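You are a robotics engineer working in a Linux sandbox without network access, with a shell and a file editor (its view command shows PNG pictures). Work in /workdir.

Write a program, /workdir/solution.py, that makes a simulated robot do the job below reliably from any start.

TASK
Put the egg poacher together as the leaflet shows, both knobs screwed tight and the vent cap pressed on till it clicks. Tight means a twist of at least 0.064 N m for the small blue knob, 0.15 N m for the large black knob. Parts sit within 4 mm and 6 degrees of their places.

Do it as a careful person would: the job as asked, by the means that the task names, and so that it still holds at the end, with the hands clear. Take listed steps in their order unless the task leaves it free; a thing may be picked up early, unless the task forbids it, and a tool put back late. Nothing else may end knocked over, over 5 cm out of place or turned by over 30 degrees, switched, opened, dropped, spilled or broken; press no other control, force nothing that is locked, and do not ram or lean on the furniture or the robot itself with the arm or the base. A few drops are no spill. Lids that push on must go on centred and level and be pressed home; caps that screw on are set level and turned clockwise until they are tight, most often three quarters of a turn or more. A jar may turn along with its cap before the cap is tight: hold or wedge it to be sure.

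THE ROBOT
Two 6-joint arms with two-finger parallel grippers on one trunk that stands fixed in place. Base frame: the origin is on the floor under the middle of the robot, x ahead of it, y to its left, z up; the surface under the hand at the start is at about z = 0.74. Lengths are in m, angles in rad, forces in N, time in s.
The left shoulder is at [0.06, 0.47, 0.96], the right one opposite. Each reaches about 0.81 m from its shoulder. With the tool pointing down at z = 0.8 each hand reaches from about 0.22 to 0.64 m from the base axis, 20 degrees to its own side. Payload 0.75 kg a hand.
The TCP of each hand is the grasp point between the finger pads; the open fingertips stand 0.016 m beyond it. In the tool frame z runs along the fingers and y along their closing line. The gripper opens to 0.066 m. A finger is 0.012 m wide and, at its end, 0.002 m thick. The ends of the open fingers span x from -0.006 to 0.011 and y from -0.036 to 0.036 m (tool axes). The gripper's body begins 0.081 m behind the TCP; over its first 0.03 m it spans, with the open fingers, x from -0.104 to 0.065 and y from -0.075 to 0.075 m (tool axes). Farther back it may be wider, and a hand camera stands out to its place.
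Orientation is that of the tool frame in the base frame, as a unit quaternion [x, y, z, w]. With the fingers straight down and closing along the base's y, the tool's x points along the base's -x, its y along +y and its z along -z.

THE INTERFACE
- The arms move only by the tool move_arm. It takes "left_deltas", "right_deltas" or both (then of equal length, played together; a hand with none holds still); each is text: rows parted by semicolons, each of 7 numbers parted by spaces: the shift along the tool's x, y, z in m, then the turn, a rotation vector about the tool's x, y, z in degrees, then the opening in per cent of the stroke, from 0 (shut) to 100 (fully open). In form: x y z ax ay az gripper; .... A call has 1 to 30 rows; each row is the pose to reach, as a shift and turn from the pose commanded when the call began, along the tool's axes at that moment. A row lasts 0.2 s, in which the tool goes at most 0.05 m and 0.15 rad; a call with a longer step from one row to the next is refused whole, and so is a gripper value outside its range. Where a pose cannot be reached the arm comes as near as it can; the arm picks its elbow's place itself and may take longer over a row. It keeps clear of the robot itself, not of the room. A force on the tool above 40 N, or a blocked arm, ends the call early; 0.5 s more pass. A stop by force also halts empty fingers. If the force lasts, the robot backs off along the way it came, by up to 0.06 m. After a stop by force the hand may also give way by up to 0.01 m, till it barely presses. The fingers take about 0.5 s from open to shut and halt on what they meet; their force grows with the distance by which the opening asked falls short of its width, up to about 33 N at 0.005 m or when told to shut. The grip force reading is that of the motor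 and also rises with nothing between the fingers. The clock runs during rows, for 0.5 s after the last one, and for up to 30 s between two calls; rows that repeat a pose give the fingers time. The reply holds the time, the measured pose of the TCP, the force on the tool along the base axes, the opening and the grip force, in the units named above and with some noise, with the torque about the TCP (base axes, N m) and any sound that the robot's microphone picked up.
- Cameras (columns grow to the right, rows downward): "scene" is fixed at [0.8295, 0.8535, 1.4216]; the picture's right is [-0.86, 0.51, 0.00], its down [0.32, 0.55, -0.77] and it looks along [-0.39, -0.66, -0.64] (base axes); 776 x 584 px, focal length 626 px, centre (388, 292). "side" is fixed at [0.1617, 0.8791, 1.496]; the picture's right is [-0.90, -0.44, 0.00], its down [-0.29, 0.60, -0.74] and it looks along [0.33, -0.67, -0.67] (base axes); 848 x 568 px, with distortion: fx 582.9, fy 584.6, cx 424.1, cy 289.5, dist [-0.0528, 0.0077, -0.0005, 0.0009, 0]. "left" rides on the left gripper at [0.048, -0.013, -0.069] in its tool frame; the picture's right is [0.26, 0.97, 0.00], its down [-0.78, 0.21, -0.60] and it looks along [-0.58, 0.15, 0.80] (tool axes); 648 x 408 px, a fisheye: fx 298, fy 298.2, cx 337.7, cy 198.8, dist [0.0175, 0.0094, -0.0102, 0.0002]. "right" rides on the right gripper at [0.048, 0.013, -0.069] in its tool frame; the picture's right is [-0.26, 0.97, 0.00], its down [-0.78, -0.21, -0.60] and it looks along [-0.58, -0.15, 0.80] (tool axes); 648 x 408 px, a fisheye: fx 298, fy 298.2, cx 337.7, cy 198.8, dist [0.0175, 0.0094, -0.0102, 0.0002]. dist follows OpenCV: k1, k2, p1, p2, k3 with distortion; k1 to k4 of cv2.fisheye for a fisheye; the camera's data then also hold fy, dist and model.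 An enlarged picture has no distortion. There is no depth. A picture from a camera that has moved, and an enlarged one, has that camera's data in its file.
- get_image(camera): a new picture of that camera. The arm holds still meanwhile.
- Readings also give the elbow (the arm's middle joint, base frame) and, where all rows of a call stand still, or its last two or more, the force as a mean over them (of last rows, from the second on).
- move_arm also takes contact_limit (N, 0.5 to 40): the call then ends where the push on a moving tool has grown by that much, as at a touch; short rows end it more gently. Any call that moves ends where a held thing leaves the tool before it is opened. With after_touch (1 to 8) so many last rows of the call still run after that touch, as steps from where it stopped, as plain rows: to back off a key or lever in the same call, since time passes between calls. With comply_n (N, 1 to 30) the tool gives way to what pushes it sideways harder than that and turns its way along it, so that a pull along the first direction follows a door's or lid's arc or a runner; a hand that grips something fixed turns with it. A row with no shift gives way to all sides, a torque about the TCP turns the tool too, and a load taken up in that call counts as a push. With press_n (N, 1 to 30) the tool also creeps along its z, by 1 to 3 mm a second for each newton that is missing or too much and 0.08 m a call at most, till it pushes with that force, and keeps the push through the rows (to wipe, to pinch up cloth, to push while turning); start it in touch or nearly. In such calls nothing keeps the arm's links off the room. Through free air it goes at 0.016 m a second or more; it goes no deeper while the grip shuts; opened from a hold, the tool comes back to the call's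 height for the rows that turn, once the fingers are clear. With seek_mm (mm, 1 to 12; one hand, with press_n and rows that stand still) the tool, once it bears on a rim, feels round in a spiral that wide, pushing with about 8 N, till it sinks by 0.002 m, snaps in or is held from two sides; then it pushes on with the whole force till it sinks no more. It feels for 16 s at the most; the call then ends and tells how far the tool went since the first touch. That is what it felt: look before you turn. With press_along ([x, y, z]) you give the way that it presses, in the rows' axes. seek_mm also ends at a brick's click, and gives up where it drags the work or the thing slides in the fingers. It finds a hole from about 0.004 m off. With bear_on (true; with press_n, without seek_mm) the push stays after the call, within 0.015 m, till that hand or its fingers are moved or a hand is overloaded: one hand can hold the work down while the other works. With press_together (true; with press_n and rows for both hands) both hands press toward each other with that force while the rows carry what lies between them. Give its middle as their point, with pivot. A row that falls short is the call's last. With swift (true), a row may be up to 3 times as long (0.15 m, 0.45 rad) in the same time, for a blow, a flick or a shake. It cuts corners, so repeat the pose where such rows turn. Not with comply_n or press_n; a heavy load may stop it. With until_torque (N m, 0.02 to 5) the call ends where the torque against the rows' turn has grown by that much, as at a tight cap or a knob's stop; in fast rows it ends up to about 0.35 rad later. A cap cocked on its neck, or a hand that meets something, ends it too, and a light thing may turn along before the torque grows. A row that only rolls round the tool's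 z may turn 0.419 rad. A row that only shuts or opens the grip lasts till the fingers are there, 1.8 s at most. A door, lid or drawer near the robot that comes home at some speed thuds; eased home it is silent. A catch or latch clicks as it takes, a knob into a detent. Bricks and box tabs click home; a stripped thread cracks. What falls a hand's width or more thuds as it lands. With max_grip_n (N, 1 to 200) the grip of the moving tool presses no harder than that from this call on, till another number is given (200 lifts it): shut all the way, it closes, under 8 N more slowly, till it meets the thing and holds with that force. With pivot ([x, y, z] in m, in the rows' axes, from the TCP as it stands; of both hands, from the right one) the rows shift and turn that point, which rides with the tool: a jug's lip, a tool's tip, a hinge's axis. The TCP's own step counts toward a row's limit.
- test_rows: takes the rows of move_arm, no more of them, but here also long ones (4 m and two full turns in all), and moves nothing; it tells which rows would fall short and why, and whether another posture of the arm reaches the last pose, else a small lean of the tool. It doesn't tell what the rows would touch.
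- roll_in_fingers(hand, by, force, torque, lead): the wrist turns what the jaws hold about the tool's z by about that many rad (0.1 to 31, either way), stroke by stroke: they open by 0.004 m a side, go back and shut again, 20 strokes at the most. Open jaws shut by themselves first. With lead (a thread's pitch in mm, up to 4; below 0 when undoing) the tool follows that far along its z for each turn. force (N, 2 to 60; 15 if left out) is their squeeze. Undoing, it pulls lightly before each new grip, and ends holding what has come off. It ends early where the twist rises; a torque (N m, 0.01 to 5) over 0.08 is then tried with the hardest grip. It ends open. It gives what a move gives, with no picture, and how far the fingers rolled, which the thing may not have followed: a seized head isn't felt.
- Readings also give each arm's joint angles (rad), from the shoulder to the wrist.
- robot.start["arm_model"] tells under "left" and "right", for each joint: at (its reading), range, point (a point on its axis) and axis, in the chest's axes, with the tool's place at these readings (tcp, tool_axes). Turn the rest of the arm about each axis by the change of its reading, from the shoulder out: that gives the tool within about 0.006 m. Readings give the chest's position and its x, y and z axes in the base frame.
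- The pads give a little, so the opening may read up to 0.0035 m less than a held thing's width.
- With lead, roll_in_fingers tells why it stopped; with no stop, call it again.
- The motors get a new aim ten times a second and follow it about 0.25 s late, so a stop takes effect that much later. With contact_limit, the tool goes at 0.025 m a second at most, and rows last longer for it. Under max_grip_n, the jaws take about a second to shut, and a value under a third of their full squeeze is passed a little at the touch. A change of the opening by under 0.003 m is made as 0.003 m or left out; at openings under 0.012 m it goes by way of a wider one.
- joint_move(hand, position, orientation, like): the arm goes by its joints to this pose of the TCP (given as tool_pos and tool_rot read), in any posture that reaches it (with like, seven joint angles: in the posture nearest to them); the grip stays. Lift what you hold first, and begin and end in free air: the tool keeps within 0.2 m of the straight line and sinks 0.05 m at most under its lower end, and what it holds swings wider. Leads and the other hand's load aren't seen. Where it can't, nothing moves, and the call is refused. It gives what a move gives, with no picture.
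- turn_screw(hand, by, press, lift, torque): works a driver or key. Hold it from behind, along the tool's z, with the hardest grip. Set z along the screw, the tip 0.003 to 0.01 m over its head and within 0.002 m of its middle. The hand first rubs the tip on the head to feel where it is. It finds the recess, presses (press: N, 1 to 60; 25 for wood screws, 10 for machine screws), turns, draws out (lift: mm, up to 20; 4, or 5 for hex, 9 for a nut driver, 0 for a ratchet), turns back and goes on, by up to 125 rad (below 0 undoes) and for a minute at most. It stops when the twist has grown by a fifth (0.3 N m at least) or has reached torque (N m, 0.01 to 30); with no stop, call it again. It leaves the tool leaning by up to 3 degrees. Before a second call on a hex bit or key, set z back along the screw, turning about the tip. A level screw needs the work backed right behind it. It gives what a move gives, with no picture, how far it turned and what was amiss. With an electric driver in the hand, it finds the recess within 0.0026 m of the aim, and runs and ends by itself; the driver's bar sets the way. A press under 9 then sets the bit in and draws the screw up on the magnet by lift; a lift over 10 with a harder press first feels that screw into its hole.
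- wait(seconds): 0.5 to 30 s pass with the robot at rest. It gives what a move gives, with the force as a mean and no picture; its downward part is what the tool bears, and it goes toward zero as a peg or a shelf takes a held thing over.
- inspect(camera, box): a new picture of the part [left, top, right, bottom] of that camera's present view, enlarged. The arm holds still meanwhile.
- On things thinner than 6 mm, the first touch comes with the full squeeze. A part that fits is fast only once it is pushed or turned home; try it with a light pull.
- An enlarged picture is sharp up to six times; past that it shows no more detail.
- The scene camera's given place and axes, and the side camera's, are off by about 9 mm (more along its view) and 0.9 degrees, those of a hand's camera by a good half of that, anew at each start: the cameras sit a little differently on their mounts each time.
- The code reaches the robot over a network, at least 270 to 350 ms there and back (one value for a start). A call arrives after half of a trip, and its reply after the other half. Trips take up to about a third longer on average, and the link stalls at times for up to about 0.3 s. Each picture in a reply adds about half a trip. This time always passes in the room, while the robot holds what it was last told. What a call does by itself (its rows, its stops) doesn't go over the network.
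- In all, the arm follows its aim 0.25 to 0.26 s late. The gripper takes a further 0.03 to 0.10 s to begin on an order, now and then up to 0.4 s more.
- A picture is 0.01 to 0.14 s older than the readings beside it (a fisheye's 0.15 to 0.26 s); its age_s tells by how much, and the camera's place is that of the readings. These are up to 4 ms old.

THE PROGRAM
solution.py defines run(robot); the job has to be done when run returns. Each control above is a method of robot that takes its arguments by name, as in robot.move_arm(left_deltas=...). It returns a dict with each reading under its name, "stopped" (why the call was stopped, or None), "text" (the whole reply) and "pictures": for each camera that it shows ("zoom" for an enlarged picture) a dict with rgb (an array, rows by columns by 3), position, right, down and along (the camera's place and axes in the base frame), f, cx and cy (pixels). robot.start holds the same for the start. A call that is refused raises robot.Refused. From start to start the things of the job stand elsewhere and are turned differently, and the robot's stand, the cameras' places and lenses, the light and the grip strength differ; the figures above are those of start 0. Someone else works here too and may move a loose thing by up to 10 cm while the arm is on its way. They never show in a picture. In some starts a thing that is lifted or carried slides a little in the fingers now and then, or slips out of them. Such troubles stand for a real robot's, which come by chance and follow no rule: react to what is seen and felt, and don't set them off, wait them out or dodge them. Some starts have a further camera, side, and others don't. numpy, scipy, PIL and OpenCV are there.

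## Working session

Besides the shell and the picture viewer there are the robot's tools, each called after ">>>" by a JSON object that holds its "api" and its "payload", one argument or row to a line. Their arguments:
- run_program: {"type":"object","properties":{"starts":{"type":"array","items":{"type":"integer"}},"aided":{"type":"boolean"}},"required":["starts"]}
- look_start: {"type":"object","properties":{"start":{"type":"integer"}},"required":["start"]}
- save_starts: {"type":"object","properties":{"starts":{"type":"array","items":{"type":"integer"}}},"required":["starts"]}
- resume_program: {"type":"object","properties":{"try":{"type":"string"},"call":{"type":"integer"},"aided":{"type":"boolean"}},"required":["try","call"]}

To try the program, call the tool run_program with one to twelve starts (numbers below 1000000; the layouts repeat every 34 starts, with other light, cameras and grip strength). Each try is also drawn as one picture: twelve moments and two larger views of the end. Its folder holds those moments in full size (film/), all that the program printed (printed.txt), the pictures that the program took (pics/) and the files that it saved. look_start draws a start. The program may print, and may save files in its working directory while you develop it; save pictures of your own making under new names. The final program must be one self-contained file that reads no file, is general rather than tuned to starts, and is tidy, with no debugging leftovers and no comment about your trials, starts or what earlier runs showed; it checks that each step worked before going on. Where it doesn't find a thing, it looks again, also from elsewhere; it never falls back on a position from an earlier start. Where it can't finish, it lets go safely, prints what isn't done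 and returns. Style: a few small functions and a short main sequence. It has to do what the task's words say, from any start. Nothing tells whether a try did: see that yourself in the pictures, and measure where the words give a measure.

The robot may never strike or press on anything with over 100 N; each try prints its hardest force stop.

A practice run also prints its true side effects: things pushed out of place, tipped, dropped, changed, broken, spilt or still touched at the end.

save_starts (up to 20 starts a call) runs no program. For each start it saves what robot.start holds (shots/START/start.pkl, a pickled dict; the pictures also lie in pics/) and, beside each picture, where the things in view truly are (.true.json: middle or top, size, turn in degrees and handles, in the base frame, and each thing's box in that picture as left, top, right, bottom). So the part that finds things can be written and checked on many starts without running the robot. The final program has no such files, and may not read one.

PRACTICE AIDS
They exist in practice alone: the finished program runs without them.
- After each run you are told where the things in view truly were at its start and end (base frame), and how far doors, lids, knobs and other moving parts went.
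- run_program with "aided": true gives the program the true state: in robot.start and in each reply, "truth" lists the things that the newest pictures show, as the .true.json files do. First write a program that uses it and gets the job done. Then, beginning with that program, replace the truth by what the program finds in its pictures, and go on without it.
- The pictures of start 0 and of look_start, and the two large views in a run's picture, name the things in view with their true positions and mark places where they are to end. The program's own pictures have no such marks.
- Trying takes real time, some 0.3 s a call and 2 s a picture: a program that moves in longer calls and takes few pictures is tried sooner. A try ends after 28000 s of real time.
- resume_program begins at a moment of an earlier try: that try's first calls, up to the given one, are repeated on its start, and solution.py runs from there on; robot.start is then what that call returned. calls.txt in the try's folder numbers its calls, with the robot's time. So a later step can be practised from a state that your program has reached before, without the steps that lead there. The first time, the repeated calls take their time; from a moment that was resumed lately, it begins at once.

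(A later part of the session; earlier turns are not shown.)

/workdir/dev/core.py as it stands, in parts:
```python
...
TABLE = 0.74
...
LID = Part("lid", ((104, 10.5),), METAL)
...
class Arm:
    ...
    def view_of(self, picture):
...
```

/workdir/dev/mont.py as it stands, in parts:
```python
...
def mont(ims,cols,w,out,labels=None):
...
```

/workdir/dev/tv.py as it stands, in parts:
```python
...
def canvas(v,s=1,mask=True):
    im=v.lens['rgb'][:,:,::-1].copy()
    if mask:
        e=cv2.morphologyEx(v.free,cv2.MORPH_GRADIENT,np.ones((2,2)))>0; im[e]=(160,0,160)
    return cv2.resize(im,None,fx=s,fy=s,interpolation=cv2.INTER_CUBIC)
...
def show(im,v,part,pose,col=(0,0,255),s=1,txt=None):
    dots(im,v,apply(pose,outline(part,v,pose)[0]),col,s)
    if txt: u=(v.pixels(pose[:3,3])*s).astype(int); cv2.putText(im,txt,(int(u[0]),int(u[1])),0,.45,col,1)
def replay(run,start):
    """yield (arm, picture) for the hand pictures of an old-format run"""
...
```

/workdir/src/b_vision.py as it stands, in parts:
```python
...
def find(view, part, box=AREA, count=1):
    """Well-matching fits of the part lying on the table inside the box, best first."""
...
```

```bash
cd /workdir; cat src/a_head.py; cat src/b_vision.py
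```

```text
"""Assemble the egg poacher as its leaflet shows.

The pan is drawn to where both hands can work upright. Every part is found and
steered by the hand cameras, which calibrate the arms on the large round parts.
Lengths are in m, except in the part tables, which are in mm.
"""
from dataclasses import dataclass

import cv2
import numpy as np
from scipy.ndimage import gaussian_filter1d, maximum_filter1d
from scipy.spatial.transform import Rotation

MM, DEG = 0.001, np.pi / 180
TABLE = 0.74
AREA = np.array([[0.17, -0.85], [0.79, 0.85]])
UP = np.array([0.0, 0.0, 1.0])
DOWN = np.diag([-1.0, 1.0, -1.0])
STROKE = 0.066

METAL, DARK = (1.6, 0, -1.0), (-0.33, -0.33, -0.33)
YELLOW, RED, BLUE = (0.6, 0.2, -0.8), (0.9, -0.5, -0.4), (-1.3, 0, 1.3)


@dataclass(frozen=True)
class Part:
    """A round part: rings of (radius, height) and a colour contrast that marks it."""
    name: str
    rings: tuple
    colour: tuple
    holes: tuple = ()

    @property
    def radius(self):
        return max(r for r, _ in self.rings) * MM

    @property
    def waist(self):
        return np.mean([z for r, z in self.rings if r * MM == self.radius]) * MM


CUP_HOLES = tuple((56 * np.cos(a), 56 * np.sin(a), 32, 0, 2.5) for a in np.arange(45, 360, 90) * DEG)
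PAN = Part("pan", ((104, 62),), METAL)
CARRIER = Part("carrier", ((98, 1), (98, 2.5)), METAL, CUP_HOLES)
LID = Part("lid", ((104, 10.5),), METAL)
CUP = Part("cup", ((20, 0), (35, 26), (35, 29)), YELLOW)
COLLAR = Part("collar", ((25, 0), (25, 8)), DARK, ((0, 0, 7.45, 0, 8),))
BLUE_KNOB = Part("blue knob", ((8.5, 0), (11.6, 8), (11.6, 20)), BLUE)
BLACK_KNOB = Part("black knob", ((10.5, 0), (17.5, 15), (17.5, 28)), DARK)
CAP = Part("vent cap", ((9, 0), (9, 15), (7, 17)), RED)
LARGE = (PAN, CARRIER, LID)
SMALL = (CUP, COLLAR, BLUE_KNOB, BLACK_KNOB, CAP)


class Failure(Exception):
    """A step that could not be done."""


# ---------------------------------------------------------------- geometry

def rot(vector):
    return cv2.Rodrigues(np.asarray(vector, float))[0]


def rotvec(matrix):
    return Rotation.from_matrix(matrix).as_rotvec()


def frame(position, axes=np.eye(3)):
    pose = np.eye(4)
    pose[:3, :3], pose[:3, 3] = axes, position
    return pose


def upright(xy, z, yaw=0.0):
    return frame([xy[0], xy[1], z], rot(yaw * UP))


def inverse(pose):
    return frame(-pose[:3, :3].T @ pose[:3, 3], pose[:3, :3].T)


def apply(pose, points):
    return points @ pose[:3, :3].T + pose[:3, 3]


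def nudged(pose, twist):
    return frame(pose[:3, 3] + twist[:3], rot(twist[3:]) @ pose[:3, :3])


def twist_between(pose, goal):
    return np.r_[goal[:3, 3] - pose[:3, 3], rotvec(goal[:3, :3] @ pose[:3, :3].T)]


def shift_matrix(lever):
    """Maps a twist to the same motion about a point that lies `lever` away."""
    matrix = np.eye(6)
    matrix[:3, 3:] = np.cross(lever, np.eye(3))
    return matrix


def heading(angle):
    return np.stack([np.cos(angle), np.sin(angle), 0 * angle], -1)


def bearing(vector):
    return np.arctan2(vector[1], vector[0])


def wrap(angle, period=2 * np.pi):
    return (angle + period / 2) % period - period / 2


def norm(vector):
    return np.linalg.norm(vector, axis=-1)


# ---------------------------------------------------------------- vision

class View:
    """A hand-camera picture with its colours scaled so that the table is white."""

    def __init__(self, picture, white):
        self.lens = picture
        self.rgb = cv2.GaussianBlur(picture["rgb"].astype(np.float32), (0, 0), 0.8) / white
        self.free = (cv2.blur(picture["rgb"], (5, 5)).max(2) > 8).astype(np.uint8)
        self.free = cv2.erode(self.free, np.ones((7, 7)), borderValue=0)
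        self.camera = np.eye(4)
        self.spread = np.zeros((6, 6))

    def pixels(self, points):
        lens, ray = self.lens, apply(inverse(self.camera), points)
        off_axis = np.hypot(ray[..., 0], ray[..., 1]) + 1e-12
        angle = np.minimum(np.arctan2(off_axis, ray[..., 2]), 1.5)
        scale = angle * np.polyval([*lens["dist"][::-1], 1], angle ** 2) / off_axis
        return ray[..., :2] * scale[..., None] * [lens["f"], lens["fy"]] + [lens["cx"] - 0.5, lens["cy"] - 0.5]

    def sample(self, pixels, image=None):
        image = self.rgb if image is None else image
        return cv2.remap(image, pixels.astype(np.float32), None, cv2.INTER_LINEAR)

    def hide(self, points, margin=5):
        """Ignore the part of the picture that the hull of these points covers."""
        hull = cv2.convexHull(self.pixels(points).round().astype(np.int32))
        cv2.fillConvexPoly(self.free, hull, 0)
        cv2.polylines(self.free, [hull], True, 0, 2 * margin)


def circle_edges(rings, eye, count, centre=(0, 0), hole=False):
    """Points and tangents of the silhouette of stacked rings; the part lies to their left."""
    rings, centre = np.array(rings) * MM, np.r_[centre, 0] * MM
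    out = heading(np.linspace(0, 2 * np.pi, count, endpoint=False))
    scale = eye[2] / (eye[2] - rings[:, 1])
    support = (rings[:, 0] + (out @ (centre - eye))[:, None]) * scale
    ring = rings[support.argmin(1) if hole else support.argmax(1)]
    return centre + out * ring[:, :1] + UP * ring[:, 1:], np.cross(UP, out) * (-1 if hole else 1)


def outline(part, view, pose):
    eye = apply(inverse(pose), view.camera[:3, 3])
    edges = [circle_edges(part.rings, eye, 120 if part in LARGE else 48)]
    edges += [circle_edges(((r, low), (r, high)), eye, 12 + int(r / 2), (x, y), True)
              for x, y, r, low, high in part.holes]
    return [np.vstack(column) for column in zip(*edges)]


def edge_profiles(view, edges, colour, pose, reach):
    """Contrast across each edge point at offsets up to `reach` px, and the offsets' Jacobian."""
    points, tangents = apply(pose, edges[0]), edges[1] @ pose[:3, :3].T
    at = view.pixels(points)
    along = view.pixels(points + 1e-5 * tangents) - at
    along /= norm(along)[:, None] + 1e-12
    normal = along[:, ::-1] * [-1, 1]
    slope = np.stack([((view.pixels(points + 1e-5 * axis) - at) * normal).sum(1) for axis in np.eye(3)], 1) / 1e-5
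    jacobian = np.hstack([slope, np.cross(points - pose[:3, 3], slope)])
    line = at[:, None] + np.arange(-reach - 1.5, reach + 1.6, 0.5)[:, None] * normal[:, None]
    rgb = np.mean([view.sample(line + side * along[:, None]) for side in (-1.5, 0, 1.5)], 0)
    step = rgb[:, :-6] - rgb[:, 6:]
    contrast = norm(step) / 2 if colour is None else step @ colour
    free = view.sample(line, view.free)[:, 3:-3] > 0
    return contrast * free, jacobian, free[:, 2 * reach]


def search_twist(contrast, jacobian, start, spread, rng):
    """The twist within the prior that puts the most edge points on a contrast."""
    reach = contrast.shape[1] // 2
    evidence = np.clip(contrast / 0.2, 0, 1)
    weight, rows = np.linalg.inv(spread), np.arange(len(jacobian))
    scatter = np.linalg.inv(weight + jacobian.T @ jacobian / len(rows) * (4 / reach) ** 2)
    best = np.zeros(6)
    for blur in reach * np.array([0.2, 0.14, 0.1, 0.07, 0.05, 0.03, 0.02]):
        table = gaussian_filter1d(maximum_filter1d(evidence, int(blur) + 1), blur / 2 + 0.5)
        table[:, [0, -1]] = 0
        trials = best + rng.standard_normal((600, 6)) @ np.linalg.cholesky(scatter).T
        column = np.clip(np.rint(2 * trials @ jacobian.T) + reach, 0, 2 * reach).astype(int)
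        score = table[rows, column].sum(1) - ((trials + start) @ weight * (trials + start)).sum(1) / 2
        elite = trials[np.argsort(score)[-20:]]
        best, scatter = elite[-8:].mean(0), np.cov(elite.T) + 0.15 * scatter
    return best


@dataclass
class Fit:
    """Where a part was seen, how surely, and the share of its outline that showed and matched."""
    pose: np.ndarray
    spread: np.ndarray
    shown: float
    match: float

    @property
    def xy(self):
        return self.pose[:2, 3]

    @property
    def yaw(self):
        return bearing(self.pose[:, 0])


def fit_edges(view, model, colour, guess, spread, reach):
    """Fit model(pose) -> edges to the picture, from a guess with this covariance."""
    pose, rng = guess, np.random.default_rng(0)
    while reach > 3:
        contrast, jacobian, _ = edge_profiles(view, model(pose), colour, pose, reach)
        pose = nudged(pose, search_twist(contrast, jacobian, twist_between(guess, pose), spread, rng))
        reach //= 3
    weight, offsets = np.linalg.inv(spread), np.arange(-3, 3.1, 0.5)
    for softness in (1.5, 1.0, 0.7, 0.6):
        contrast, jacobian, shown = edge_profiles(view, model(pose), colour, pose, 3)
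        peak = contrast[:, 1:-1].argmax(1) + 1
        before, top, after = (contrast[np.arange(len(peak)), peak + k] for k in (-1, 0, 1))
        miss = offsets[peak] + (after - before) / (4 * (2 * top - before - after) + 1e-9)
        found = (top > 0.05) & (top >= after) & (top >= before) & (before * after > 0)
        miss = np.where(found, miss, 0)
        trust = found * np.clip(top / 0.15, 0, 1) / (1 + (miss / softness) ** 2) ** 2
        normal = jacobian.T * trust @ jacobian + weight
        pull = jacobian.T @ (trust * miss) - weight @ twist_between(guess, pose)
        pose = nudged(pose, np.linalg.solve(normal, pull))
    return Fit(pose, np.linalg.inv(normal), shown.mean(), (trust * shown).sum() / (shown.sum() + 1e-9))


def fit_part(view, part, guess, slack, yaw_slack=0.1):
    """Fit a part that stands level within about `slack` of the guess."""
    shift = shift_matrix(guess[:3, 3] - view.camera[:3, 3])
    spread = shift @ view.spread @ shift.T + np.diag([slack, slack, MM, 0.004, 0.004, yaw_slack]) ** 2
    blur = 2.5 * np.sqrt(slack ** 2 + spread[2, 2] / 2) * view.lens["f"] / norm(guess[:3, 3] - view.camera[:3, 3])
    return fit_edges(view, lambda pose: outline(part, view, pose), part.colour, guess, spread, int(np.clip(blur, 4, 30)))


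def likeness(part, rgb):
    """How much each colour looks like the part (0 to 1)."""
    red, green, blue = np.moveaxis(np.log(rgb + 0.03), -1, 0)
    warmth, tint, light = red - blue, green - (red + blue) / 2, rgb.mean(-1)
    tests = {
        CUP: ((green - blue) / 0.5, (warmth - 0.3) / 0.5),
        CAP: ((red - green - 0.1) / 0.5, -tint / 0.15),
        BLUE_KNOB: ((-warmth - 0.2) / 0.25, (light - 0.15) / 0.1),
        LID: (tint / 0.02, (0.4 - abs(warmth)) / 0.1),
    }.get(part, ((0.85 - light) / 0.3, (0.8 - abs(warmth)) / 0.3))
    if part in (PAN, CARRIER):
        tests = ((warmth + 0.02) / 0.08, (0.02 - tint) / 0.015)
    return np.clip(np.minimum(*tests), 0, 1)


def candidates(view, part, box, count):
    """Places in the box that a ring of the part's contrast surrounds."""
    cell = min(part.radius / 4, 4 * MM)
    span = int(1.5 * part.radius / cell)
    axes = [np.arange(low - span * cell, high + (span + 1) * cell, cell) for low, high in box.T]
    grid = np.stack(np.broadcast_arrays(*np.ix_(*axes), TABLE + part.waist), -1)
    pixels = view.pixels(grid)
    level = view.rgb @ np.float32(METAL) * 4 if part in LARGE else likeness(part, view.rgb)
    slope = np.array(np.gradient(cv2.GaussianBlur(view.sample(pixels, level), (0, 0), 0.8)))
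    slope *= cv2.erode(view.sample(pixels, view.free), np.ones((3, 3))) / (np.hypot(*slope) + 0.12)
    offset = np.mgrid[-span:span + 1, -span:span + 1] * cell
    ring = np.exp(-((np.hypot(*offset) - part.radius) / (1.4 * cell)) ** 2)
    score = sum(cv2.filter2D(slope[k], -1, -offset[k] / part.radius * ring / ring.sum()) for k in (0, 1))
    score, grid = score[span:-span, span:-span], grid[span:-span, span:-span]
    peaks = (score == cv2.dilate(score, np.ones((span, span)))) & (score > 0.12)
    return grid[peaks][np.argsort(-score[peaks])][:count, :2]


def filling(view, part, pose):
    """How well the colours inside the outline suit the part."""
    shares = (0.2, 0.93) if part is CARRIER else (0.5, 0.7)
    points = np.multiply.outer(shares, heading(np.arange(0, 360, 15) * DEG)) * part.radius + UP * part.waist
    pixels = view.pixels(apply(pose, points))
    free = view.sample(pixels, view.free)
    return (likeness(part, view.sample(pixels)) * free).sum() / (free.sum() + 1)


def best_yaw(view, edges, colour, pose, period, reach=1):
    """The turn of the pose that best puts these edges on contrasts, and the mean contrast there."""
    turns = np.arange(0, period, 2 * DEG)
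    turned = [np.vstack([column @ rot(turn * UP).T for turn in turns]) for column in edges]
    contrast, _, shown = edge_profiles(view, turned, colour, pose, reach)
    evidence = np.clip(contrast.max(1) / 0.2, 0, 1).reshape(len(turns), -1)
    score = evidence.sum(1) / np.maximum(shown.reshape(len(turns), -1).sum(1), 0.7 * evidence.shape[1])
    score = gaussian_filter1d(score, 1, mode="wrap")
    return pose @ frame(0, rot(turns[score.argmax()] * UP)), score.max()


def find(view, part, box=AREA, count=1):
    """Well-matching fits of the part lying on the table inside the box, best first."""
    fits = []
    for xy in candidates(view, part, box, count + 2):
        if part is CARRIER:
            disc = fit_part(view, Part("", part.rings, METAL), upright(xy, TABLE), 8 * MM)
            holes = [column[120:] for column in outline(part, view, disc.pose)]
            turned = best_yaw(view, holes, METAL, disc.pose, 90 * DEG, 3)[0]
            fit = fit_part(view, part, upright(disc.xy, TABLE, bearing(turned[:, 0])), 3 * MM)
        else:
            fit = fit_part(view, part, upright(xy, TABLE), 8 * MM if part in LARGE else 4 * MM)
        fit.fill = filling(view, part, fit.pose)
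        fits.append(fit)
    return sorted(fits, key=lambda fit: -fit.match)


def finger_corners(opening, side, length):
    """A finger's cross-section at this distance behind its tip, in the tool frame."""
    tip = np.array([[-1.4, 0, 15.8], [8.4, 0, 15.8], [8.4, 1.9, 15.8], [-1.4, 1.9, 15.8]]) * MM
    taper = np.array([[-0.35, 0.093, -1], [0.2, 0.093, -1], [0.203, 0.425, -1], [-0.2, 0.425, -1]])
    return (tip + length * taper + [0, opening / 2, 0]) * [1, side, 1]


def finger_edges(opening):
    """The fingers' silhouette as the hand camera sees it."""
    points, tangents = [], []
    for side in (-1, 1):
        tip, root = finger_corners(opening, side, 0), finger_corners(opening, side, 0.03)
        for start, end, count in ((root[0], tip[0], 14), (tip[0], tip[1], 8), (tip[2], root[2], 14)):
            points.append(np.linspace(start, end, count + 4)[2:-2])
            tangents.append(np.tile(side * (start - end) / norm(end - start), (count, 1)))
    return np.vstack(points), np.vstack(tangents)
```

```bash
cd /workdir; cat src/c_arm.py; cat dev/tv.py dev/rec.py dev/build.sh
```

```text
# ---------------------------------------------------------------- arms

JOINTS = [0, 1, 3, 4, 5, 6]
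PLAY = np.array([5, 30, 7, 4, 7, 3]) * 1e-3
STIFFNESS = np.array([250, 250, 250, 100, 145, 25])
ERROR_SIZE = np.array([15, 25, 35, 50, 50, 40, 0.7, 0.3, 0.5, 6, 6, 6, 2, 2, 3]) * 1e-3


class Arm:
    """One arm with its hand camera.

    `error` holds what the readings don't tell: six joint offsets, the camera's
    offset on its mount and a shift of the base. Poses are true poses throughout.
    """

    def __init__(self, robot, name):
        self.robot, self.name, start = robot, name, robot.start
        model, picture = start["arm_model"][name], start["pictures"][name]
        self.zero, self.limits = np.array(model["at"])[JOINTS], np.array(model["range"])[JOINTS]
        self.pivots = np.array(model["point"])[JOINTS] + start["chest position"]
        self.axes = np.array(model["axis"])[JOINTS]
        self.axes /= norm(self.axes)[:, None]
        self.shoulder = self.pivots[1]
        self.rest = frame(np.add(model["tcp"], start["chest position"]), rot(rotvec(np.transpose(model["tool_axes"]))))
        self.stated_mount = self.mount = inverse(self.rest) @ camera_pose(picture)
        self.q, self.command, self.sag = self.zero.copy(), self.zero.copy(), np.zeros(6)
        self.reading, self.asked = start, STROKE
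        self.white = table_colour(picture["rgb"])
        self.error, self.sightings = np.zeros(15), []
        at_tool = np.c_[self.chain(self.q)[1][:3], np.zeros((3, 9))] / (6 * MM)
        self.prior = np.diag(ERROR_SIZE ** -2.0) + at_tool.T @ at_tool
        self.error_spread = np.linalg.inv(self.prior)

    def read(self, key):
        return np.array(self.reading[f"{self.name}_{key}"])

    # -- kinematics

    def chain(self, q):
        """The tool pose and its Jacobian at these joint angles."""
        motion, axes, pivots = np.eye(4), [], []
        for axis, pivot, angle in zip(self.axes, self.pivots, q - self.zero):
            axes.append(motion[:3, :3] @ axis)
            pivots.append(apply(motion, pivot))
            turn = rot(axis * angle)
            motion = motion @ frame(pivot - turn @ pivot, turn)
        pose = motion @ self.rest
        return pose, np.hstack([np.cross(axes, pose[:3, 3] - pivots), axes]).T

    def true_chain(self, q):
        pose, jacobian = self.chain(q + self.error[:6])
        pose[:3, 3] += self.error[12:]
        return pose, jacobian

    @property
    def tool(self):
        return self.true_chain(self.q)[0]

    def solve(self, goal, q=None):
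        """Joint angles for a tool pose, or None where it is out of reach."""
        if q is None:
            swing = -bearing(goal[:3, 3] - self.shoulder)
            q = np.array([swing, 0.7, 1.3, 0, 1.1, wrap(swing + bearing(-goal[:3, 0]))])
        for _ in range(20):
            pose, jacobian = self.true_chain(q)
            miss = twist_between(pose, goal)
            if abs(miss).max() < 1e-5:
                q[5] = wrap(q[5])
                inside = (q > self.limits[:, 0] + 0.03) & (q < self.limits[:, 1] - 0.03)
                return q if inside.all() and q[2] > 0.3 else None
            step = np.linalg.solve(jacobian.T @ jacobian + 1e-7 * np.eye(6), jacobian.T @ miss)
            q = q + step * min(1, 0.4 / abs(step).max())
        return None

    def leaning(self, point, yaw, lean):
        """The tool pose at a point: camera looking toward `yaw`, fingers leaning away from the shoulder."""
        across = np.cross(heading(bearing(point - self.shoulder)), UP)
        return frame(point, rot(across * lean) @ rot(yaw * UP) @ DOWN)

    def reaching(self, point, yaw):
        """The most upright reachable pose at a point."""
        for lean in np.arange(0, 55, 3) * DEG:
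            pose = self.leaning(point, yaw, lean)
            if self.solve(pose) is not None:
                return pose
        return None

    # -- motion

    def send(self, commands, opening=None, **options):
        """Play joint commands as rows and take in the reply."""
        self.asked = self.asked if opening is None else opening
        origin = inverse(self.chain(self.command)[0])
        poses = [origin @ self.chain(command)[0] for command in commands]
        rows = [np.r_[pose[:3, 3], rotvec(pose[:3, :3]) / DEG, 100 * self.asked / STROKE] for pose in poses]
        steps = np.array([twist_between(a, b) for a, b in zip([np.eye(4)] + poses, poses)])
        if norm(steps[:, :3]).max() > 0.048 or norm(steps[:, 3:]).max() > 0.145:
            options["swift"] = True
        options[f"{self.name}_deltas"] = ";".join(" ".join(f"{value:.5f}" for value in row) for row in rows)
        self.command = commands[-1].copy()
        self.take_in(self.robot.move_arm(**options))

    def take_in(self, reply):
        self.reading = reply
        q = self.read("joint angles")[JOINTS]
        pose, jacobian = self.chain(q)
        gain = np.linalg.solve(jacobian[:3] @ jacobian[:3].T + 0.03 * np.eye(3), jacobian[:3]).T
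        self.q = q + gain @ (self.read("tool_pos") - pose[:3, 3])
        if reply["stopped"] or "out of reach" in reply["text"]:
            self.command = self.q.copy()

    def follow(self, path, opening=None):
        """Run a joint path, leading each joint by its friction play, and learn the sag from the result."""
        for first in range(0, len(path), 30):
            lead, before, commands = self.command - self.q - self.sag, self.q, []
            for previous, q in zip([self.q] + path[first:], path[first:first + 30]):
                lead = np.where(abs(q - previous) > 3e-4, np.sign(q - previous) * PLAY / 2, lead)
                commands.append(q + self.sag + lead)
            self.send(commands, opening)
            if self.reading["stopped"]:
                raise Failure(f"the {self.name} arm was stopped on its way")
            actual = self.command - self.q
            sliding = (abs(self.q - before) > 2e-3) & (abs(lead) >= PLAY / 2)
            self.sag = np.where(sliding, actual - lead, np.clip(self.sag, actual - PLAY / 2, actual + PLAY / 2))

    def move(self, *goals, opening=None, speed=1.0):
        """Go through these tool poses in straight lines."""
        path = [self.q]
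        for goal in goals:
            start, end = path[-1], self.solve(goal)
            if end is None:
                raise Failure(f"a pose is out of the {self.name} arm's reach")
            origin = self.true_chain(start)[0]
            size = max(norm(goal[:3, 3] - origin[:3, 3]) / 0.045, abs(end - start).max() / 0.25)
            for t in np.linspace(0, 1, int(size / speed + 2.5) + 1)[1:]:
                share = t * t * (2.5 - 1.5 * t) if size > 2 else t * (2 - t)
                q = start + share * (end - start)
                on_line = frame(origin[:3, 3] + share * (goal[:3, 3] - origin[:3, 3]), self.true_chain(q)[0][:3, :3])
                exact = self.solve(on_line, q)
                path.append(q if exact is None else exact)
        self.follow(path[1:], opening)

    def trim(self, goal):
        """A short, exact move that leaves elbow and forearm still where they are nearly right."""
        q = self.solve(goal, self.q.copy())
        if q is None:
            raise Failure(f"a pose is out of the {self.name} arm's reach")
        still = [j for j in (2, 3) if abs(q[j] - self.q[j]) < 0.016]
        q[still] = self.q[still]
        pose, jacobian = self.true_chain(q)
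        q[[0, 1, 4, 5]] += np.linalg.solve(jacobian[[0, 1, 2, 5]][:, [0, 1, 4, 5]], twist_between(pose, goal)[[0, 1, 2, 5]])
        self.follow([self.q + share * (q - self.q) for share in (0.6, 0.9, 1, 1)])

    def settle(self, goal, tolerance=MM):
        for _ in range(4):
            miss = twist_between(self.tool, goal)
            if norm(miss[:3] * [1, 1, 0.5]) < tolerance and norm(miss[3:]) < 1.5 * DEG:
                break
            self.trim(goal)

    def grip(self, opening, **options):
        self.send([self.command], opening, **options)
        return float(self.read("opening"))

    # -- camera and calibration

    def camera(self, q):
        """The true camera pose and its Jacobian with respect to `error`."""
        tool, jacobian = self.true_chain(q)
        pose = tool @ nudged(np.eye(4), self.error[6:12]) @ self.mount
        at_tool = np.hstack([jacobian, np.kron(np.eye(2), tool[:3, :3]), np.eye(6, 3)])
        return pose, shift_matrix(pose[:3, 3] - tool[:3, 3]) @ at_tool

    def look(self):
        picture = self.robot.get_image(camera=self.name)["pictures"][self.name]
        return self.view_of(picture)

    def view_of(self, picture):
        pose, jacobian = self.chain(self.q)
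        self.q = self.q + np.linalg.solve(jacobian, twist_between(pose, camera_pose(picture) @ inverse(self.stated_mount)))
        view = View(picture, self.white)
        view.q, view.opening = self.q, float(self.read("opening"))
        self.place_view(view)
        for side in (-1, 1):
            corners = [finger_corners(view.opening, side, length) for length in np.arange(0, 0.09, 0.01)]
            view.hide(apply(self.tool, np.vstack(corners)), 3)
        return view

    def place_view(self, view):
        view.camera, jacobian = self.camera(view.q)
        view.spread = jacobian @ self.error_spread @ jacobian.T + np.diag([MM] * 3 + [0.004] * 3) ** 2

    def calibrate_mount(self, picture):
        """Find the camera's true place on the hand from the fingers' silhouette."""
        guess = inverse(self.stated_mount)
        shift = shift_matrix(guess[:3, 3])
        spread = shift @ np.diag([3.5 * MM, 3.5 * MM, 7 * MM, 0.008, 0.008, 0.008]) ** 2 @ shift.T
        edges = finger_edges(float(self.read("opening")))
        fit = fit_edges(View(picture, self.white), lambda _: edges, DARK, guess, spread, 45)
        self.mount = inverse(fit.pose)
        return fit.match > 0.7

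    def calibrate(self, view, fit, landmark, height=TABLE):
        """Add the sighting of a level part at a known height, and estimate `error` anew."""
        spread = fit.spread[:5, :5] * 4 + np.diag([1.2 * MM, 1.2 * MM, 0.8 * MM, 0.004, 0.004]) ** 2
        self.sightings.append((view.q, inverse(view.camera) @ fit.pose, np.linalg.inv(spread), landmark, height))
        places = {}
        for _ in range(4):
            terms = []
            for q, seen, weight, mark, z in self.sightings:
                camera, jacobian = self.camera(q)
                pose = camera @ seen
                miss = np.r_[pose[:3, 3] - [*places.setdefault(mark, pose[:2, 3]), z], np.cross(UP, pose[:3, 2])[:2]]
                terms.append((mark, miss, (shift_matrix(pose[:3, 3] - camera[:3, 3]) @ jacobian)[:5], weight))
            marks = list(places)
            normal = np.eye(15 + 2 * len(marks))
            normal[:15, :15] = self.prior
            pull = np.r_[-self.prior @ self.error, np.zeros(2 * len(marks))]
            for mark, miss, jacobian, weight in terms:
                full = np.c_[jacobian, -np.kron(np.equal(marks, mark), np.eye(5, 2))]
                weight = weight / (1 + miss @ weight @ miss / 15)
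                normal += full.T @ weight @ full
                pull -= full.T @ weight @ miss
            step = np.linalg.solve(normal, pull)
            self.error = self.error + step[:15]
            places = {mark: places[mark] + shift for mark, shift in zip(marks, step[15:].reshape(-1, 2))}
        self.error_spread = np.linalg.inv(normal)[:15, :15]
        self.place_view(view)


def camera_pose(picture):
    return frame(picture["position"], rot(rotvec(np.transpose([picture[key] for key in ("right", "down", "along")]))))


def table_colour(rgb):
    colours = cv2.blur(rgb, (5, 5))[::4, ::4].reshape(-1, 3).astype(np.float32) + 1
    warmth = np.log(colours[:, 0] / colours[:, 2])
    bluish = (warmth < np.percentile(warmth, 25)) & (colours[:, 1] > 60)
    near = abs(warmth - np.median(warmth[bluish]) - 0.02) < 0.07
    return np.median(colours[near & (colours[:, 1] > 60)], 0)


"""Offline helpers."""
import sys,pickle,glob,time; sys.path.insert(0,'/workdir/dev')
from core import *; from layouts import layout,conv; from mont import mont
np.set_printoptions(precision=1,suppress=True,linewidth=200)
P=dict(pan=PAN,carrier=CARRIER,lid=LID,cup=CUP,collar=COLLAR,blue=BLUE_KNOB,black=BLACK_KNOB,cap=CAP)
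class Fake:
    def __init__(s,i): s.start=pickle.load(open(f'/workdir/shots/{i}/start.pkl','rb'))
def canvas(v,s=1,mask=True):
    im=v.lens['rgb'][:,:,::-1].copy()
    if mask:
        e=cv2.morphologyEx(v.free,cv2.MORPH_GRADIENT,np.ones((2,2)))>0; im[e]=(160,0,160)
    return cv2.resize(im,None,fx=s,fy=s,interpolation=cv2.INTER_CUBIC)
def dots(im,v,X,col=(0,0,255),s=1):
    for u in v.pixels(X):
        x,y=int(round((u[0]+.5)*s-.5)),int(round((u[1]+.5)*s-.5))
        if 0<=x<im.shape[1] and 0<=y<im.shape[0]: im[y:y+2,x:x+2]=col
def show(im,v,part,pose,col=(0,0,255),s=1,txt=None):
    dots(im,v,apply(pose,outline(part,v,pose)[0]),col,s)
    if txt: u=(v.pixels(pose[:3,3])*s).astype(int); cv2.putText(im,txt,(int(u[0]),int(u[1])),0,.45,col,1)
def replay(run,start):
    """yield (arm, picture) for the hand pictures of an old-format run"""
    L=pickle.load(open(f'{run}/log.pkl','rb')); r=Fake(start); A={h:Arm(r,h) for h in('left','right')}; last=None
    for h,a in A.items(): a.calibrate_mount(r.start['pictures'][h])
    for name,k,rep in L[1:]:
        if 'left_tool_pos' in rep: last=rep
        if name=='get_image' and k['camera'] in A:
            f=glob.glob(f"{run}/i{rep['n']:03d}.png")
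            if f:
                a=A[k['camera']]; a.take_in(last); p=dict(rep['pictures'][k['camera']]); p['rgb']=cv2.imread(f[0])[:,:,::-1].copy(); yield a,p,rep['n']
"""Recording wrapper for practice runs."""
import pickle, time, numpy as np
class Rec:
    def __init__(s, robot):
        s._r=robot; s.start=robot.start; s.Refused=robot.Refused; s.log=[('start',{},s._strip(robot.start))]; s.n=0
    def _strip(s,r):
        r=dict(r)
        if r.get('pictures'): r['pictures']={k:{a:b for a,b in v.items() if a!='rgb'} for k,v in r['pictures'].items()}
        return r
    def __getattr__(s,name):
        f=getattr(s._r,name)
        def g(**kw):
            t=time.time(); r=f(**kw); s.n+=1
            rr=s._strip(r); rr['real']=time.time()-t; rr['n']=s.n
            s.log.append((name,kw,rr)); return r
        return g
    def note(s,**kw): s.log.append(('note',kw,{}))
    def save(s): pickle.dump(s.log,open('log.pkl','wb'))
#!/bin/bash
# build.sh [tail files...] -> dev/core.py (library only) and solution.py (library + tails)
cd /workdir; cat src/[a-e]_*.py > dev/core.py
if [ $# -gt 0 ]; then cat dev/core.py "$@" > solution.py; fi
```

```bash
cd /workdir; cat /tmp/t3.py; cat dev/layouts.py; ls runs/006_start8 | head -120 | tr '\n' ' '; cat dev/geo2.py | head -80
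```

```text
import sys; sys.path.insert(0,'/workdir/dev')
from tv import *
ims=[];SM={n:[] for n in('cup','collar','blue','black','cap')}
for run,s in (('005_start0',0),('006_start8',8),('006_start13',13),('006_start24',24),('006_start2',2)):
    lay=layout(s); VV=[]
    for a,p,n in replay('runs/'+run,s):
        v=a.view_of(p); o=''; t=time.time()
        for k in('carrier','pan','lid'):
            for f in find(v,P[k])[:3]:
                if f.match>.55 and f.shown>.5 and f.fill>.35:
                    pre=f.pose[2,3]-TABLE,np.degrees(norm(f.pose[:2,2])); a.calibrate(v,f,P[k].name); o+=' %s m%.2f dz%.1f t%.1f'%(k,f.match,pre[0]*1000,pre[1]); break
        VV.append((a,v,n))
        if s==8: print(s,a.name[0],n,o,'%.2f'%(time.time()-t))
    for a in {x[0] for x in VV}:
        print(s,a.name,len(a.sightings),'dq',np.degrees(a.error[:6]),'mount',a.error[6:9]*1000,np.degrees(a.error[9:12]),'base',a.error[12:]*1000,'sd',np.sqrt(np.diag(a.error_spread))[6:12]*1000)
        for k in('carrier','pan','lid'):
            c=[x[1] for x in lay if x[0]==k][0]; E=np.array([np.r_[((a.camera(q)[0]@seen)[:3,3]-[*c,TABLE])*1000,np.degrees((a.camera(q)[0]@seen)[:2,2])] for q,seen,w,m,z in a.sightings if m==k])
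            if len(E): print('     ',k,len(E),np.median(E,0),'sd',E.std(0))
    for a,v,n in VV:
        a.place_view(v); im=canvas(v)
        for k in SM:
            for f in find(v,P[k],count=4 if k=='cup' else 1):
                e=min([f.xy-x[1] for x in lay if x[0]==k],key=norm); SM[k].append((norm(e)*1000,f.match,f.shown,f.fill,norm(f.pose[:3,3]-v.camera[:3,3]),(f.pose[2,3]-TABLE)*1000))
                if f.match>.4 and f.fill>.4: show(im,v,P[k],f.pose,txt='%s %.2f'%(k,f.match))
        if s in(8,13) and n in(20,32,69,76,78,80): ims.append(im)
for k,R in SM.items():
    R=np.array(R); g=R[:,0]<20
    print(k,g.sum(),'true err,match,shown,fill,dist,dz pct10/50/90\n',np.percentile(R[g]*[1,100,100,100,100,1],[10,50,90],axis=0),'\n false',sorted([tuple(int(100*y) for y in x[1:4]) for x in R[~g] if x[3]>.3])[-8:])
mont(ims,3,648,'/tmp/a.png')
import json,glob,numpy as np
SHORT={'poacher pan':'pan','cup carrier':'carrier','yellow poaching cup':'cup','glass poacher lid':'lid','black heat collar':'collar','small blue knob':'blue','large black knob':'black','red vent cap':'cap','egg poacher leaflet':'leaflet'}
def conv(things):
    out=[]
    for t in things:
        n=SHORT.get(t['name'],t['name']); c=np.array(t['centre'][:2]); y=np.radians(t['yaw'])
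        if n=='pan': c=c-0.0705*np.array([np.cos(y),np.sin(y)])
        out.append((n,c,y))
    return out
def layout(i):
    seen={}
    for f in glob.glob(f'/workdir/shots/{i%34}/pics/*.true.json'):
        for t in json.load(open(f))['things']: seen[(t['name'],tuple(t['centre']))]=t
    return conv(seen.values())
calls.txt film film.png i020.png i022.png i024.png i026.png i028.png i030.png i032.png i034.png i043.png i060.png i069.png i072.png i074.png i076.png i078.png i080.png i082.png log.pkl pics printed.txt solution.py z003_scene_pan.png z004_scene_carrier.png z005_scene_cup.png z006_scene_lid.png z007_scene_collar.png z008_scene_blue.png z009_scene_black.png z010_scene_cap.png z011_side_pan.png z012_side_carrier.png z013_side_cup.png z014_side_lid.png z015_side_collar.png z016_side_blue.png z017_side_black.png z018_side_cap.png import sys; sys.path.insert(0,'/workdir/dev')
from vis0 import *; from layouts import *; from mont import mont
from geo1 import coarse,cat
np.set_printoptions(precision=2,suppress=True,linewidth=200)
def build(rings,c,y,eye):
    out=[]
    for (ox,oy,z,r,n,side) in rings:
        o=np.array([c[0]+ox*np.cos(y)-oy*np.sin(y),c[1]+ox*np.sin(y)+oy*np.cos(y),0.74+z])
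        az=np.arctan2(eye[1]-o[1],eye[0]-o[0])
        a0,a1={'all':(0,2*np.pi),'near':(az-1.45,az+1.45),'far':(az+np.pi-1.45,az+np.pi+1.45),'front':(az-1.9,az+1.9)}[side]
        out.append(circle(o,r,n,a0,a1))
    return cat(out)
def joint(V,model,g,gs,Ls=(6,4,3,2,2),sig=np.array([.05,.05,.02,.02,.02,.02])):
    g=np.array(g,float); g0=g.copy(); gs=np.array(gs,float)
    for L in Ls:
        E=[edges(v,*build(model(g),v.c0,v.y0,v.t),v.d,L*getattr(v,'ls',1)) for v in V]
        def res(x):
            gg=x[:len(g)]; out=[(gg-g0)/gs]
            for k,(v,(e,n,ok)) in enumerate(zip(V,E)):
                d=x[len(g)+6*k:len(g)+6*k+6]; X,T=build(model(gg),v.c0,v.y0,v.t)
                r=((v.proj(X,d)-e)*n).sum(1)[ok]/max(.5,L/6)
                out+=[np.sign(r)*np.sqrt(np.log1p(r*r)),d/getattr(v,'sig',sig)]
            return np.concatenate(out)
        x=least_squares(res,np.r_[g,np.concatenate([v.d for v in V])],x_scale=1e-3,max_nfev=12).x
        g=x[:len(g)]
        for k,v in enumerate(V): v.d=x[len(g)+6*k:len(g)+6*k+6]
    return g
def views(kind,sel,model,g):
    V=[]
    for s,cam in sel:
        lay={}
        for n,c,y in layout(s): lay.setdefault(n,(c,y))
        v=load(f'runs/006_start{s}',f'z*_{cam}_{kind}.png')[0]; v.c0,v.y0=lay[kind]
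        X,T=build(model(g),v.c0,v.y0,v.t); v.d=coarse(v,X,T)
        v.d=fit(v,X,T,np.array([.05,.05,.02,.02,.02,.02]),(8,5,3),v.d)[0]; V.append(v)
    return V
def crop(v,X,im,w=200):
    u=v.proj(X,v.d).mean(0).astype(int); h=int(w*.75)
    im=cv2.copyMakeBorder(im,w,w,w,w,0); return im[u[1]+w-h:u[1]+w+h,u[0]:u[0]+2*w]
if __name__=='__main__':
  ims=[]
  def carrier(g):
    t,hr,hd,br,bz,sr=g; H=[(hd*np.cos(a),hd*np.sin(a)) for a in np.radians([45,135,225,315])]
    return [(0,0,t,.098,60,'far'),(0,0,0,.098,60,'near')]+[(x,y,t,hr,20,'near') for x,y in H]+[(x,y,0,hr,20,'far') for x,y in H]+[(0,0,bz,br,20,'all'),(0,0,t,br,10,'near'),(0,0,.023,sr,12,'all')]
  def pan(g):
    ri,lr,lz,br,oz,r2,z2=g
    return [(0,0,.062,.104,120,'all'),(0,0,.062,ri,120,'all'),(0,0,lz,lr,50,'far'),(0,0,0,br,50,'near'),(0,0,oz,.104,40,'near'),(0,0,z2,r2,50,'far')]
  def lid(g):
    fz,br,bz,sr,vd,vr,vz,sz,s2=g
    return [(0,0,fz,.104,120,'front'),(0,0,bz,br,24,'all'),(0,0,.062,sr,12,'all'),(vd,0,vz,vr,24,'all'),(vd,0,sz,s2,12,'all')]
  def cup(g):
    z,ri,z0=g
    return [(0,0,z,.035,80,'all'),(0,0,z,ri,80,'all'),(0,0,z0,.035,30,'near')]
  def collar(g): return [(0,0,.008,g[0],30,'far'),(0,0,0,g[0],30,'near'),(0,0,.008,g[1],30,'all')]
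  for kind,model,g,sel in (('carrier',carrier,[.0025,.0305,.055,.008,.015,.003],[(8,'scene'),(8,'side'),(13,'side'),(24,'scene'),(24,'side'),(2,'scene')]),
        ('pan',pan,[.1005,.096,.047,.092,.05,.1005,.049],[(8,'scene'),(8,'side'),(13,'side'),(24,'scene'),(24,'side'),(2,'scene')]),
        ('lid',lid,[.011,.007,.053,.003,.055,.01,.048,.056,.003],[(8,'scene'),(8,'side'),(13,'side'),(24,'scene'),(24,'side'),(2,'scene')]),
        ('collar',collar,[.025,.0075],[(8,'side'),(13,'scene'),(24,'side'),(2,'scene')])):
    V=views(kind,sel,model,g); g=joint(V,model,g,[.003]*len(g),Ls=(8,6,4,3,2,2)); print(kind,g*1000)
    for v in (V[0],V[-2],V[-1]) if kind!='collar' else ():
        X,T=build(model(g),v.c0,v.y0,v.t); ims.append(draw(v,X,v.d))
  mont(ims,3,640,'/tmp/a.png')
```

View /workdir/start0/pics/000_scene.png

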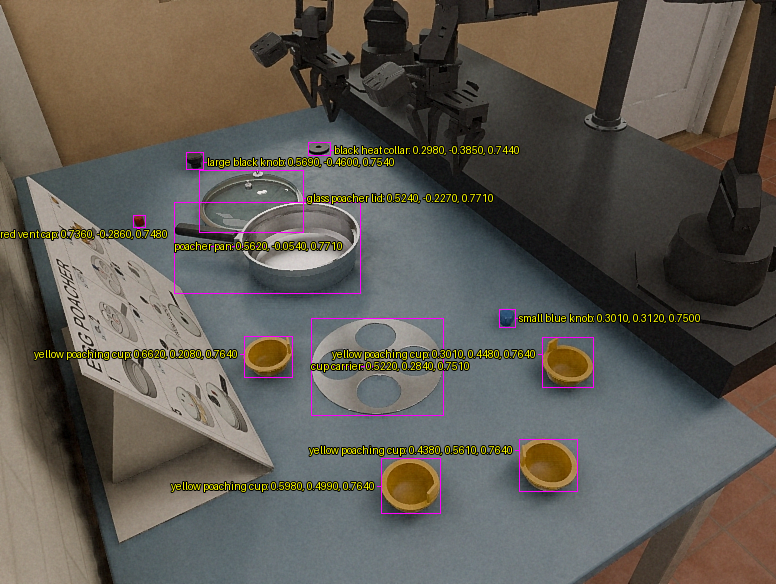

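```bash
cd /workdir; bash dev/build.sh; cat > /tmp/t4.py <<'E'
import sys; sys.path.insert(0,'/workdir/dev')
from tv import *
ims=[]
for run,s in (('006_start8',8),('006_start13',13)):
    for a,p,n in replay('runs/'+run,s):
        if a.name!='right': continue
        v=a.view_of(p); F=find(v,LID)
        F=[f for f in F if f.fill>.2]
        if F and len(ims)<20:
            f=F[0]; print(s,n,'m%.2f s%.2f f%.2f'%(f.match,f.shown,f.fill),(f.pose[2,3]-TABLE)*1000)
            im=canvas(v,2,False); show(im,v,LID,f.pose,s=2); ims.append((s,n,im))
sel=[im for s,n,im in ims if (s,n) in((8,72),(8,78),(13,74),(13,80))]
mont(sel,2,900,'/tmp/a.png')
E
python3 /tmp/t4.py
```

```text
8 72 m0.59 s0.93 f0.56 0.2222303419266991
8 74 m0.40 s0.66 f0.43 -1.5567410617725042
8 78 m0.50 s0.64 f0.60 -1.1106636575952678
8 80 m0.02 s0.73 f0.20 1.3234304186395818
8 82 m0.35 s0.84 f0.50 3.486832560620101
13 68 m0.72 s0.93 f0.61 1.3226019287366775
13 70 m0.53 s0.61 f0.57 -1.185118831454779
13 74 m0.53 s0.61 f0.77 -0.18983780573567088
13 76 m0.45 s0.53 f0.55 -1.1235389791139916
13 78 m0.12 s0.66 f0.37 0.12900287243333697
```

View /tmp/a.png

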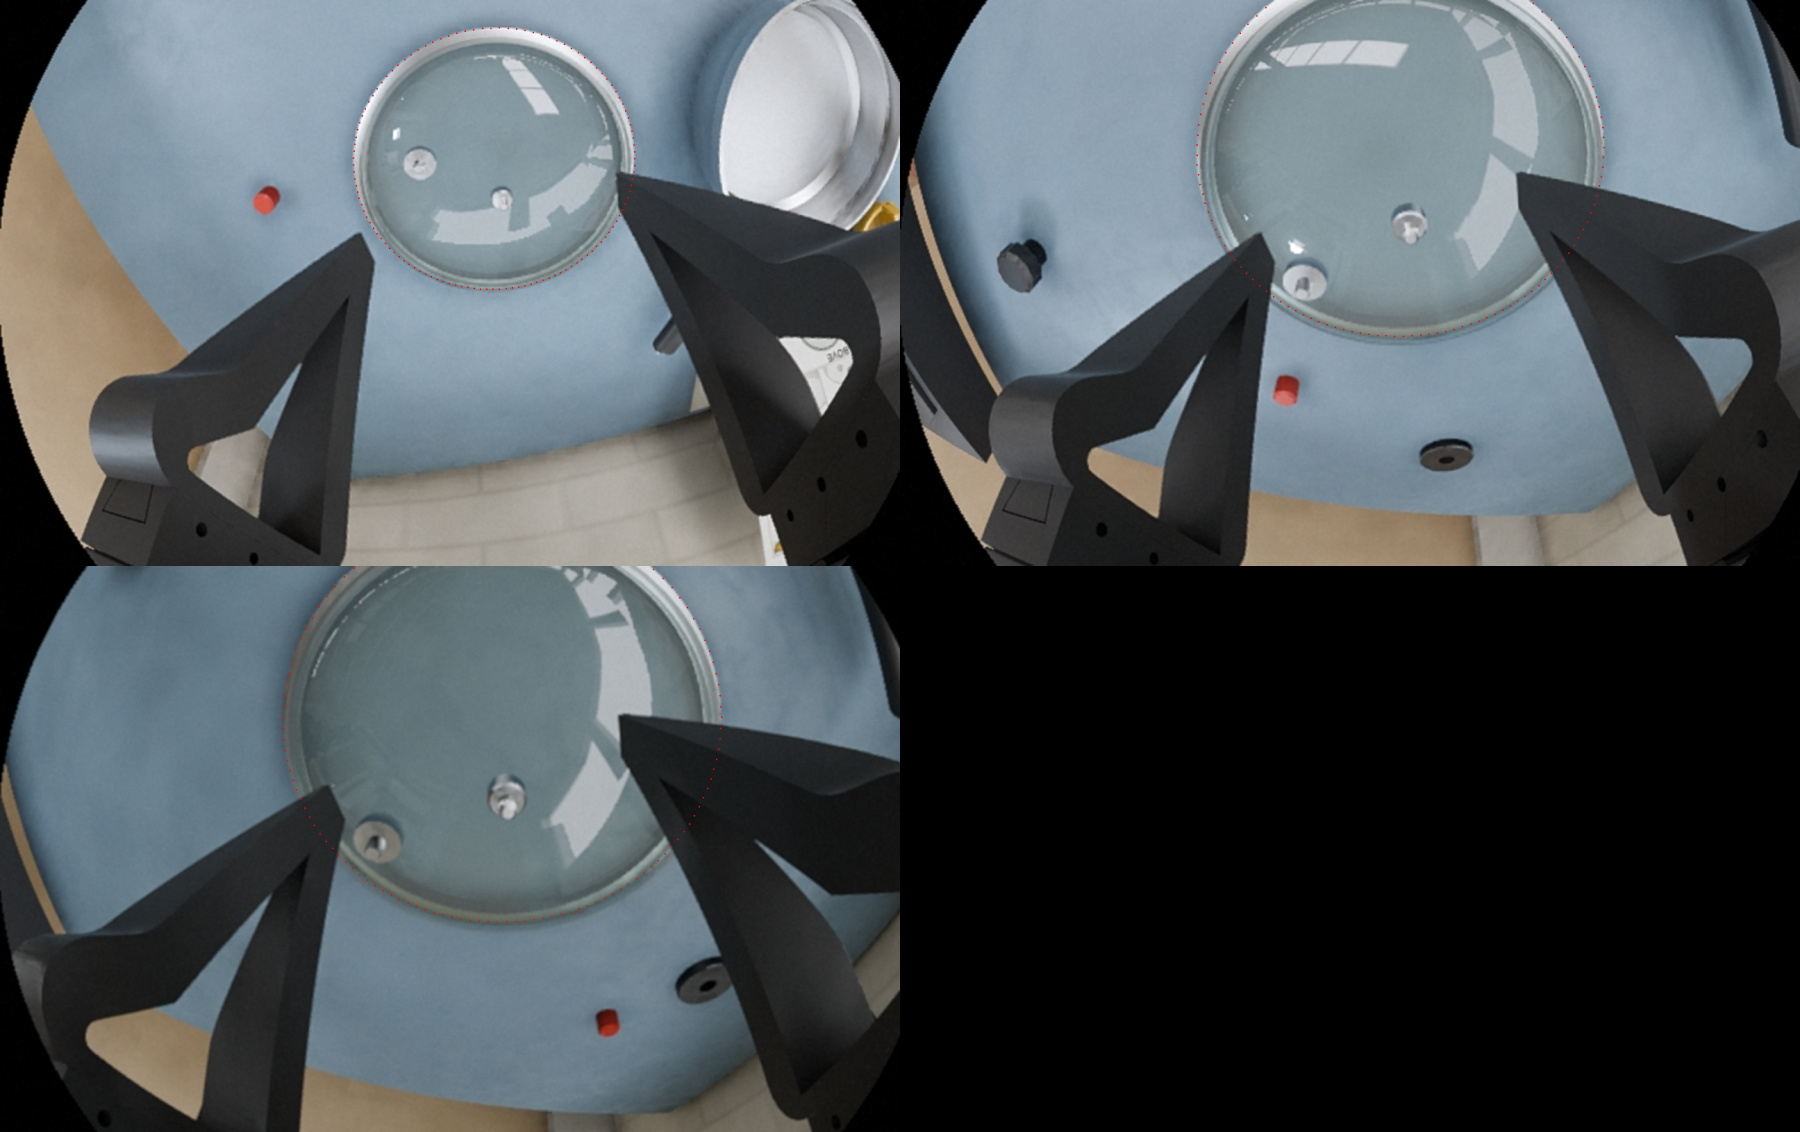

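```bash
cd /workdir; cat > /tmp/t5.py <<'E'
import cv2,numpy as np
a=cv2.imread('runs/006_start13/i074.png'); b=cv2.imread('runs/006_start8/i078.png')
c=[cv2.resize(x,None,fx=6,fy=6,interpolation=cv2.INTER_CUBIC) for x in (a[130:270,235:395],b[110:250,250:410])]
z=[cv2.imread(f'runs/006_start8/z014_side_lid.png'),cv2.imread('runs/006_start24/z006_scene_lid.png')]
z=[cv2.resize(x,(960,int(960*x.shape[0]/x.shape[1]))) for x in z]
h=min(x.shape[0] for x in z)
cv2.imwrite('/tmp/a.png',np.vstack([np.hstack(c),np.hstack([x[:h] for x in z])]))
E
ls runs/006_start24 | grep lid; python3 /tmp/t5.py
```

```text
z006_scene_lid.png
z014_side_lid.png
```

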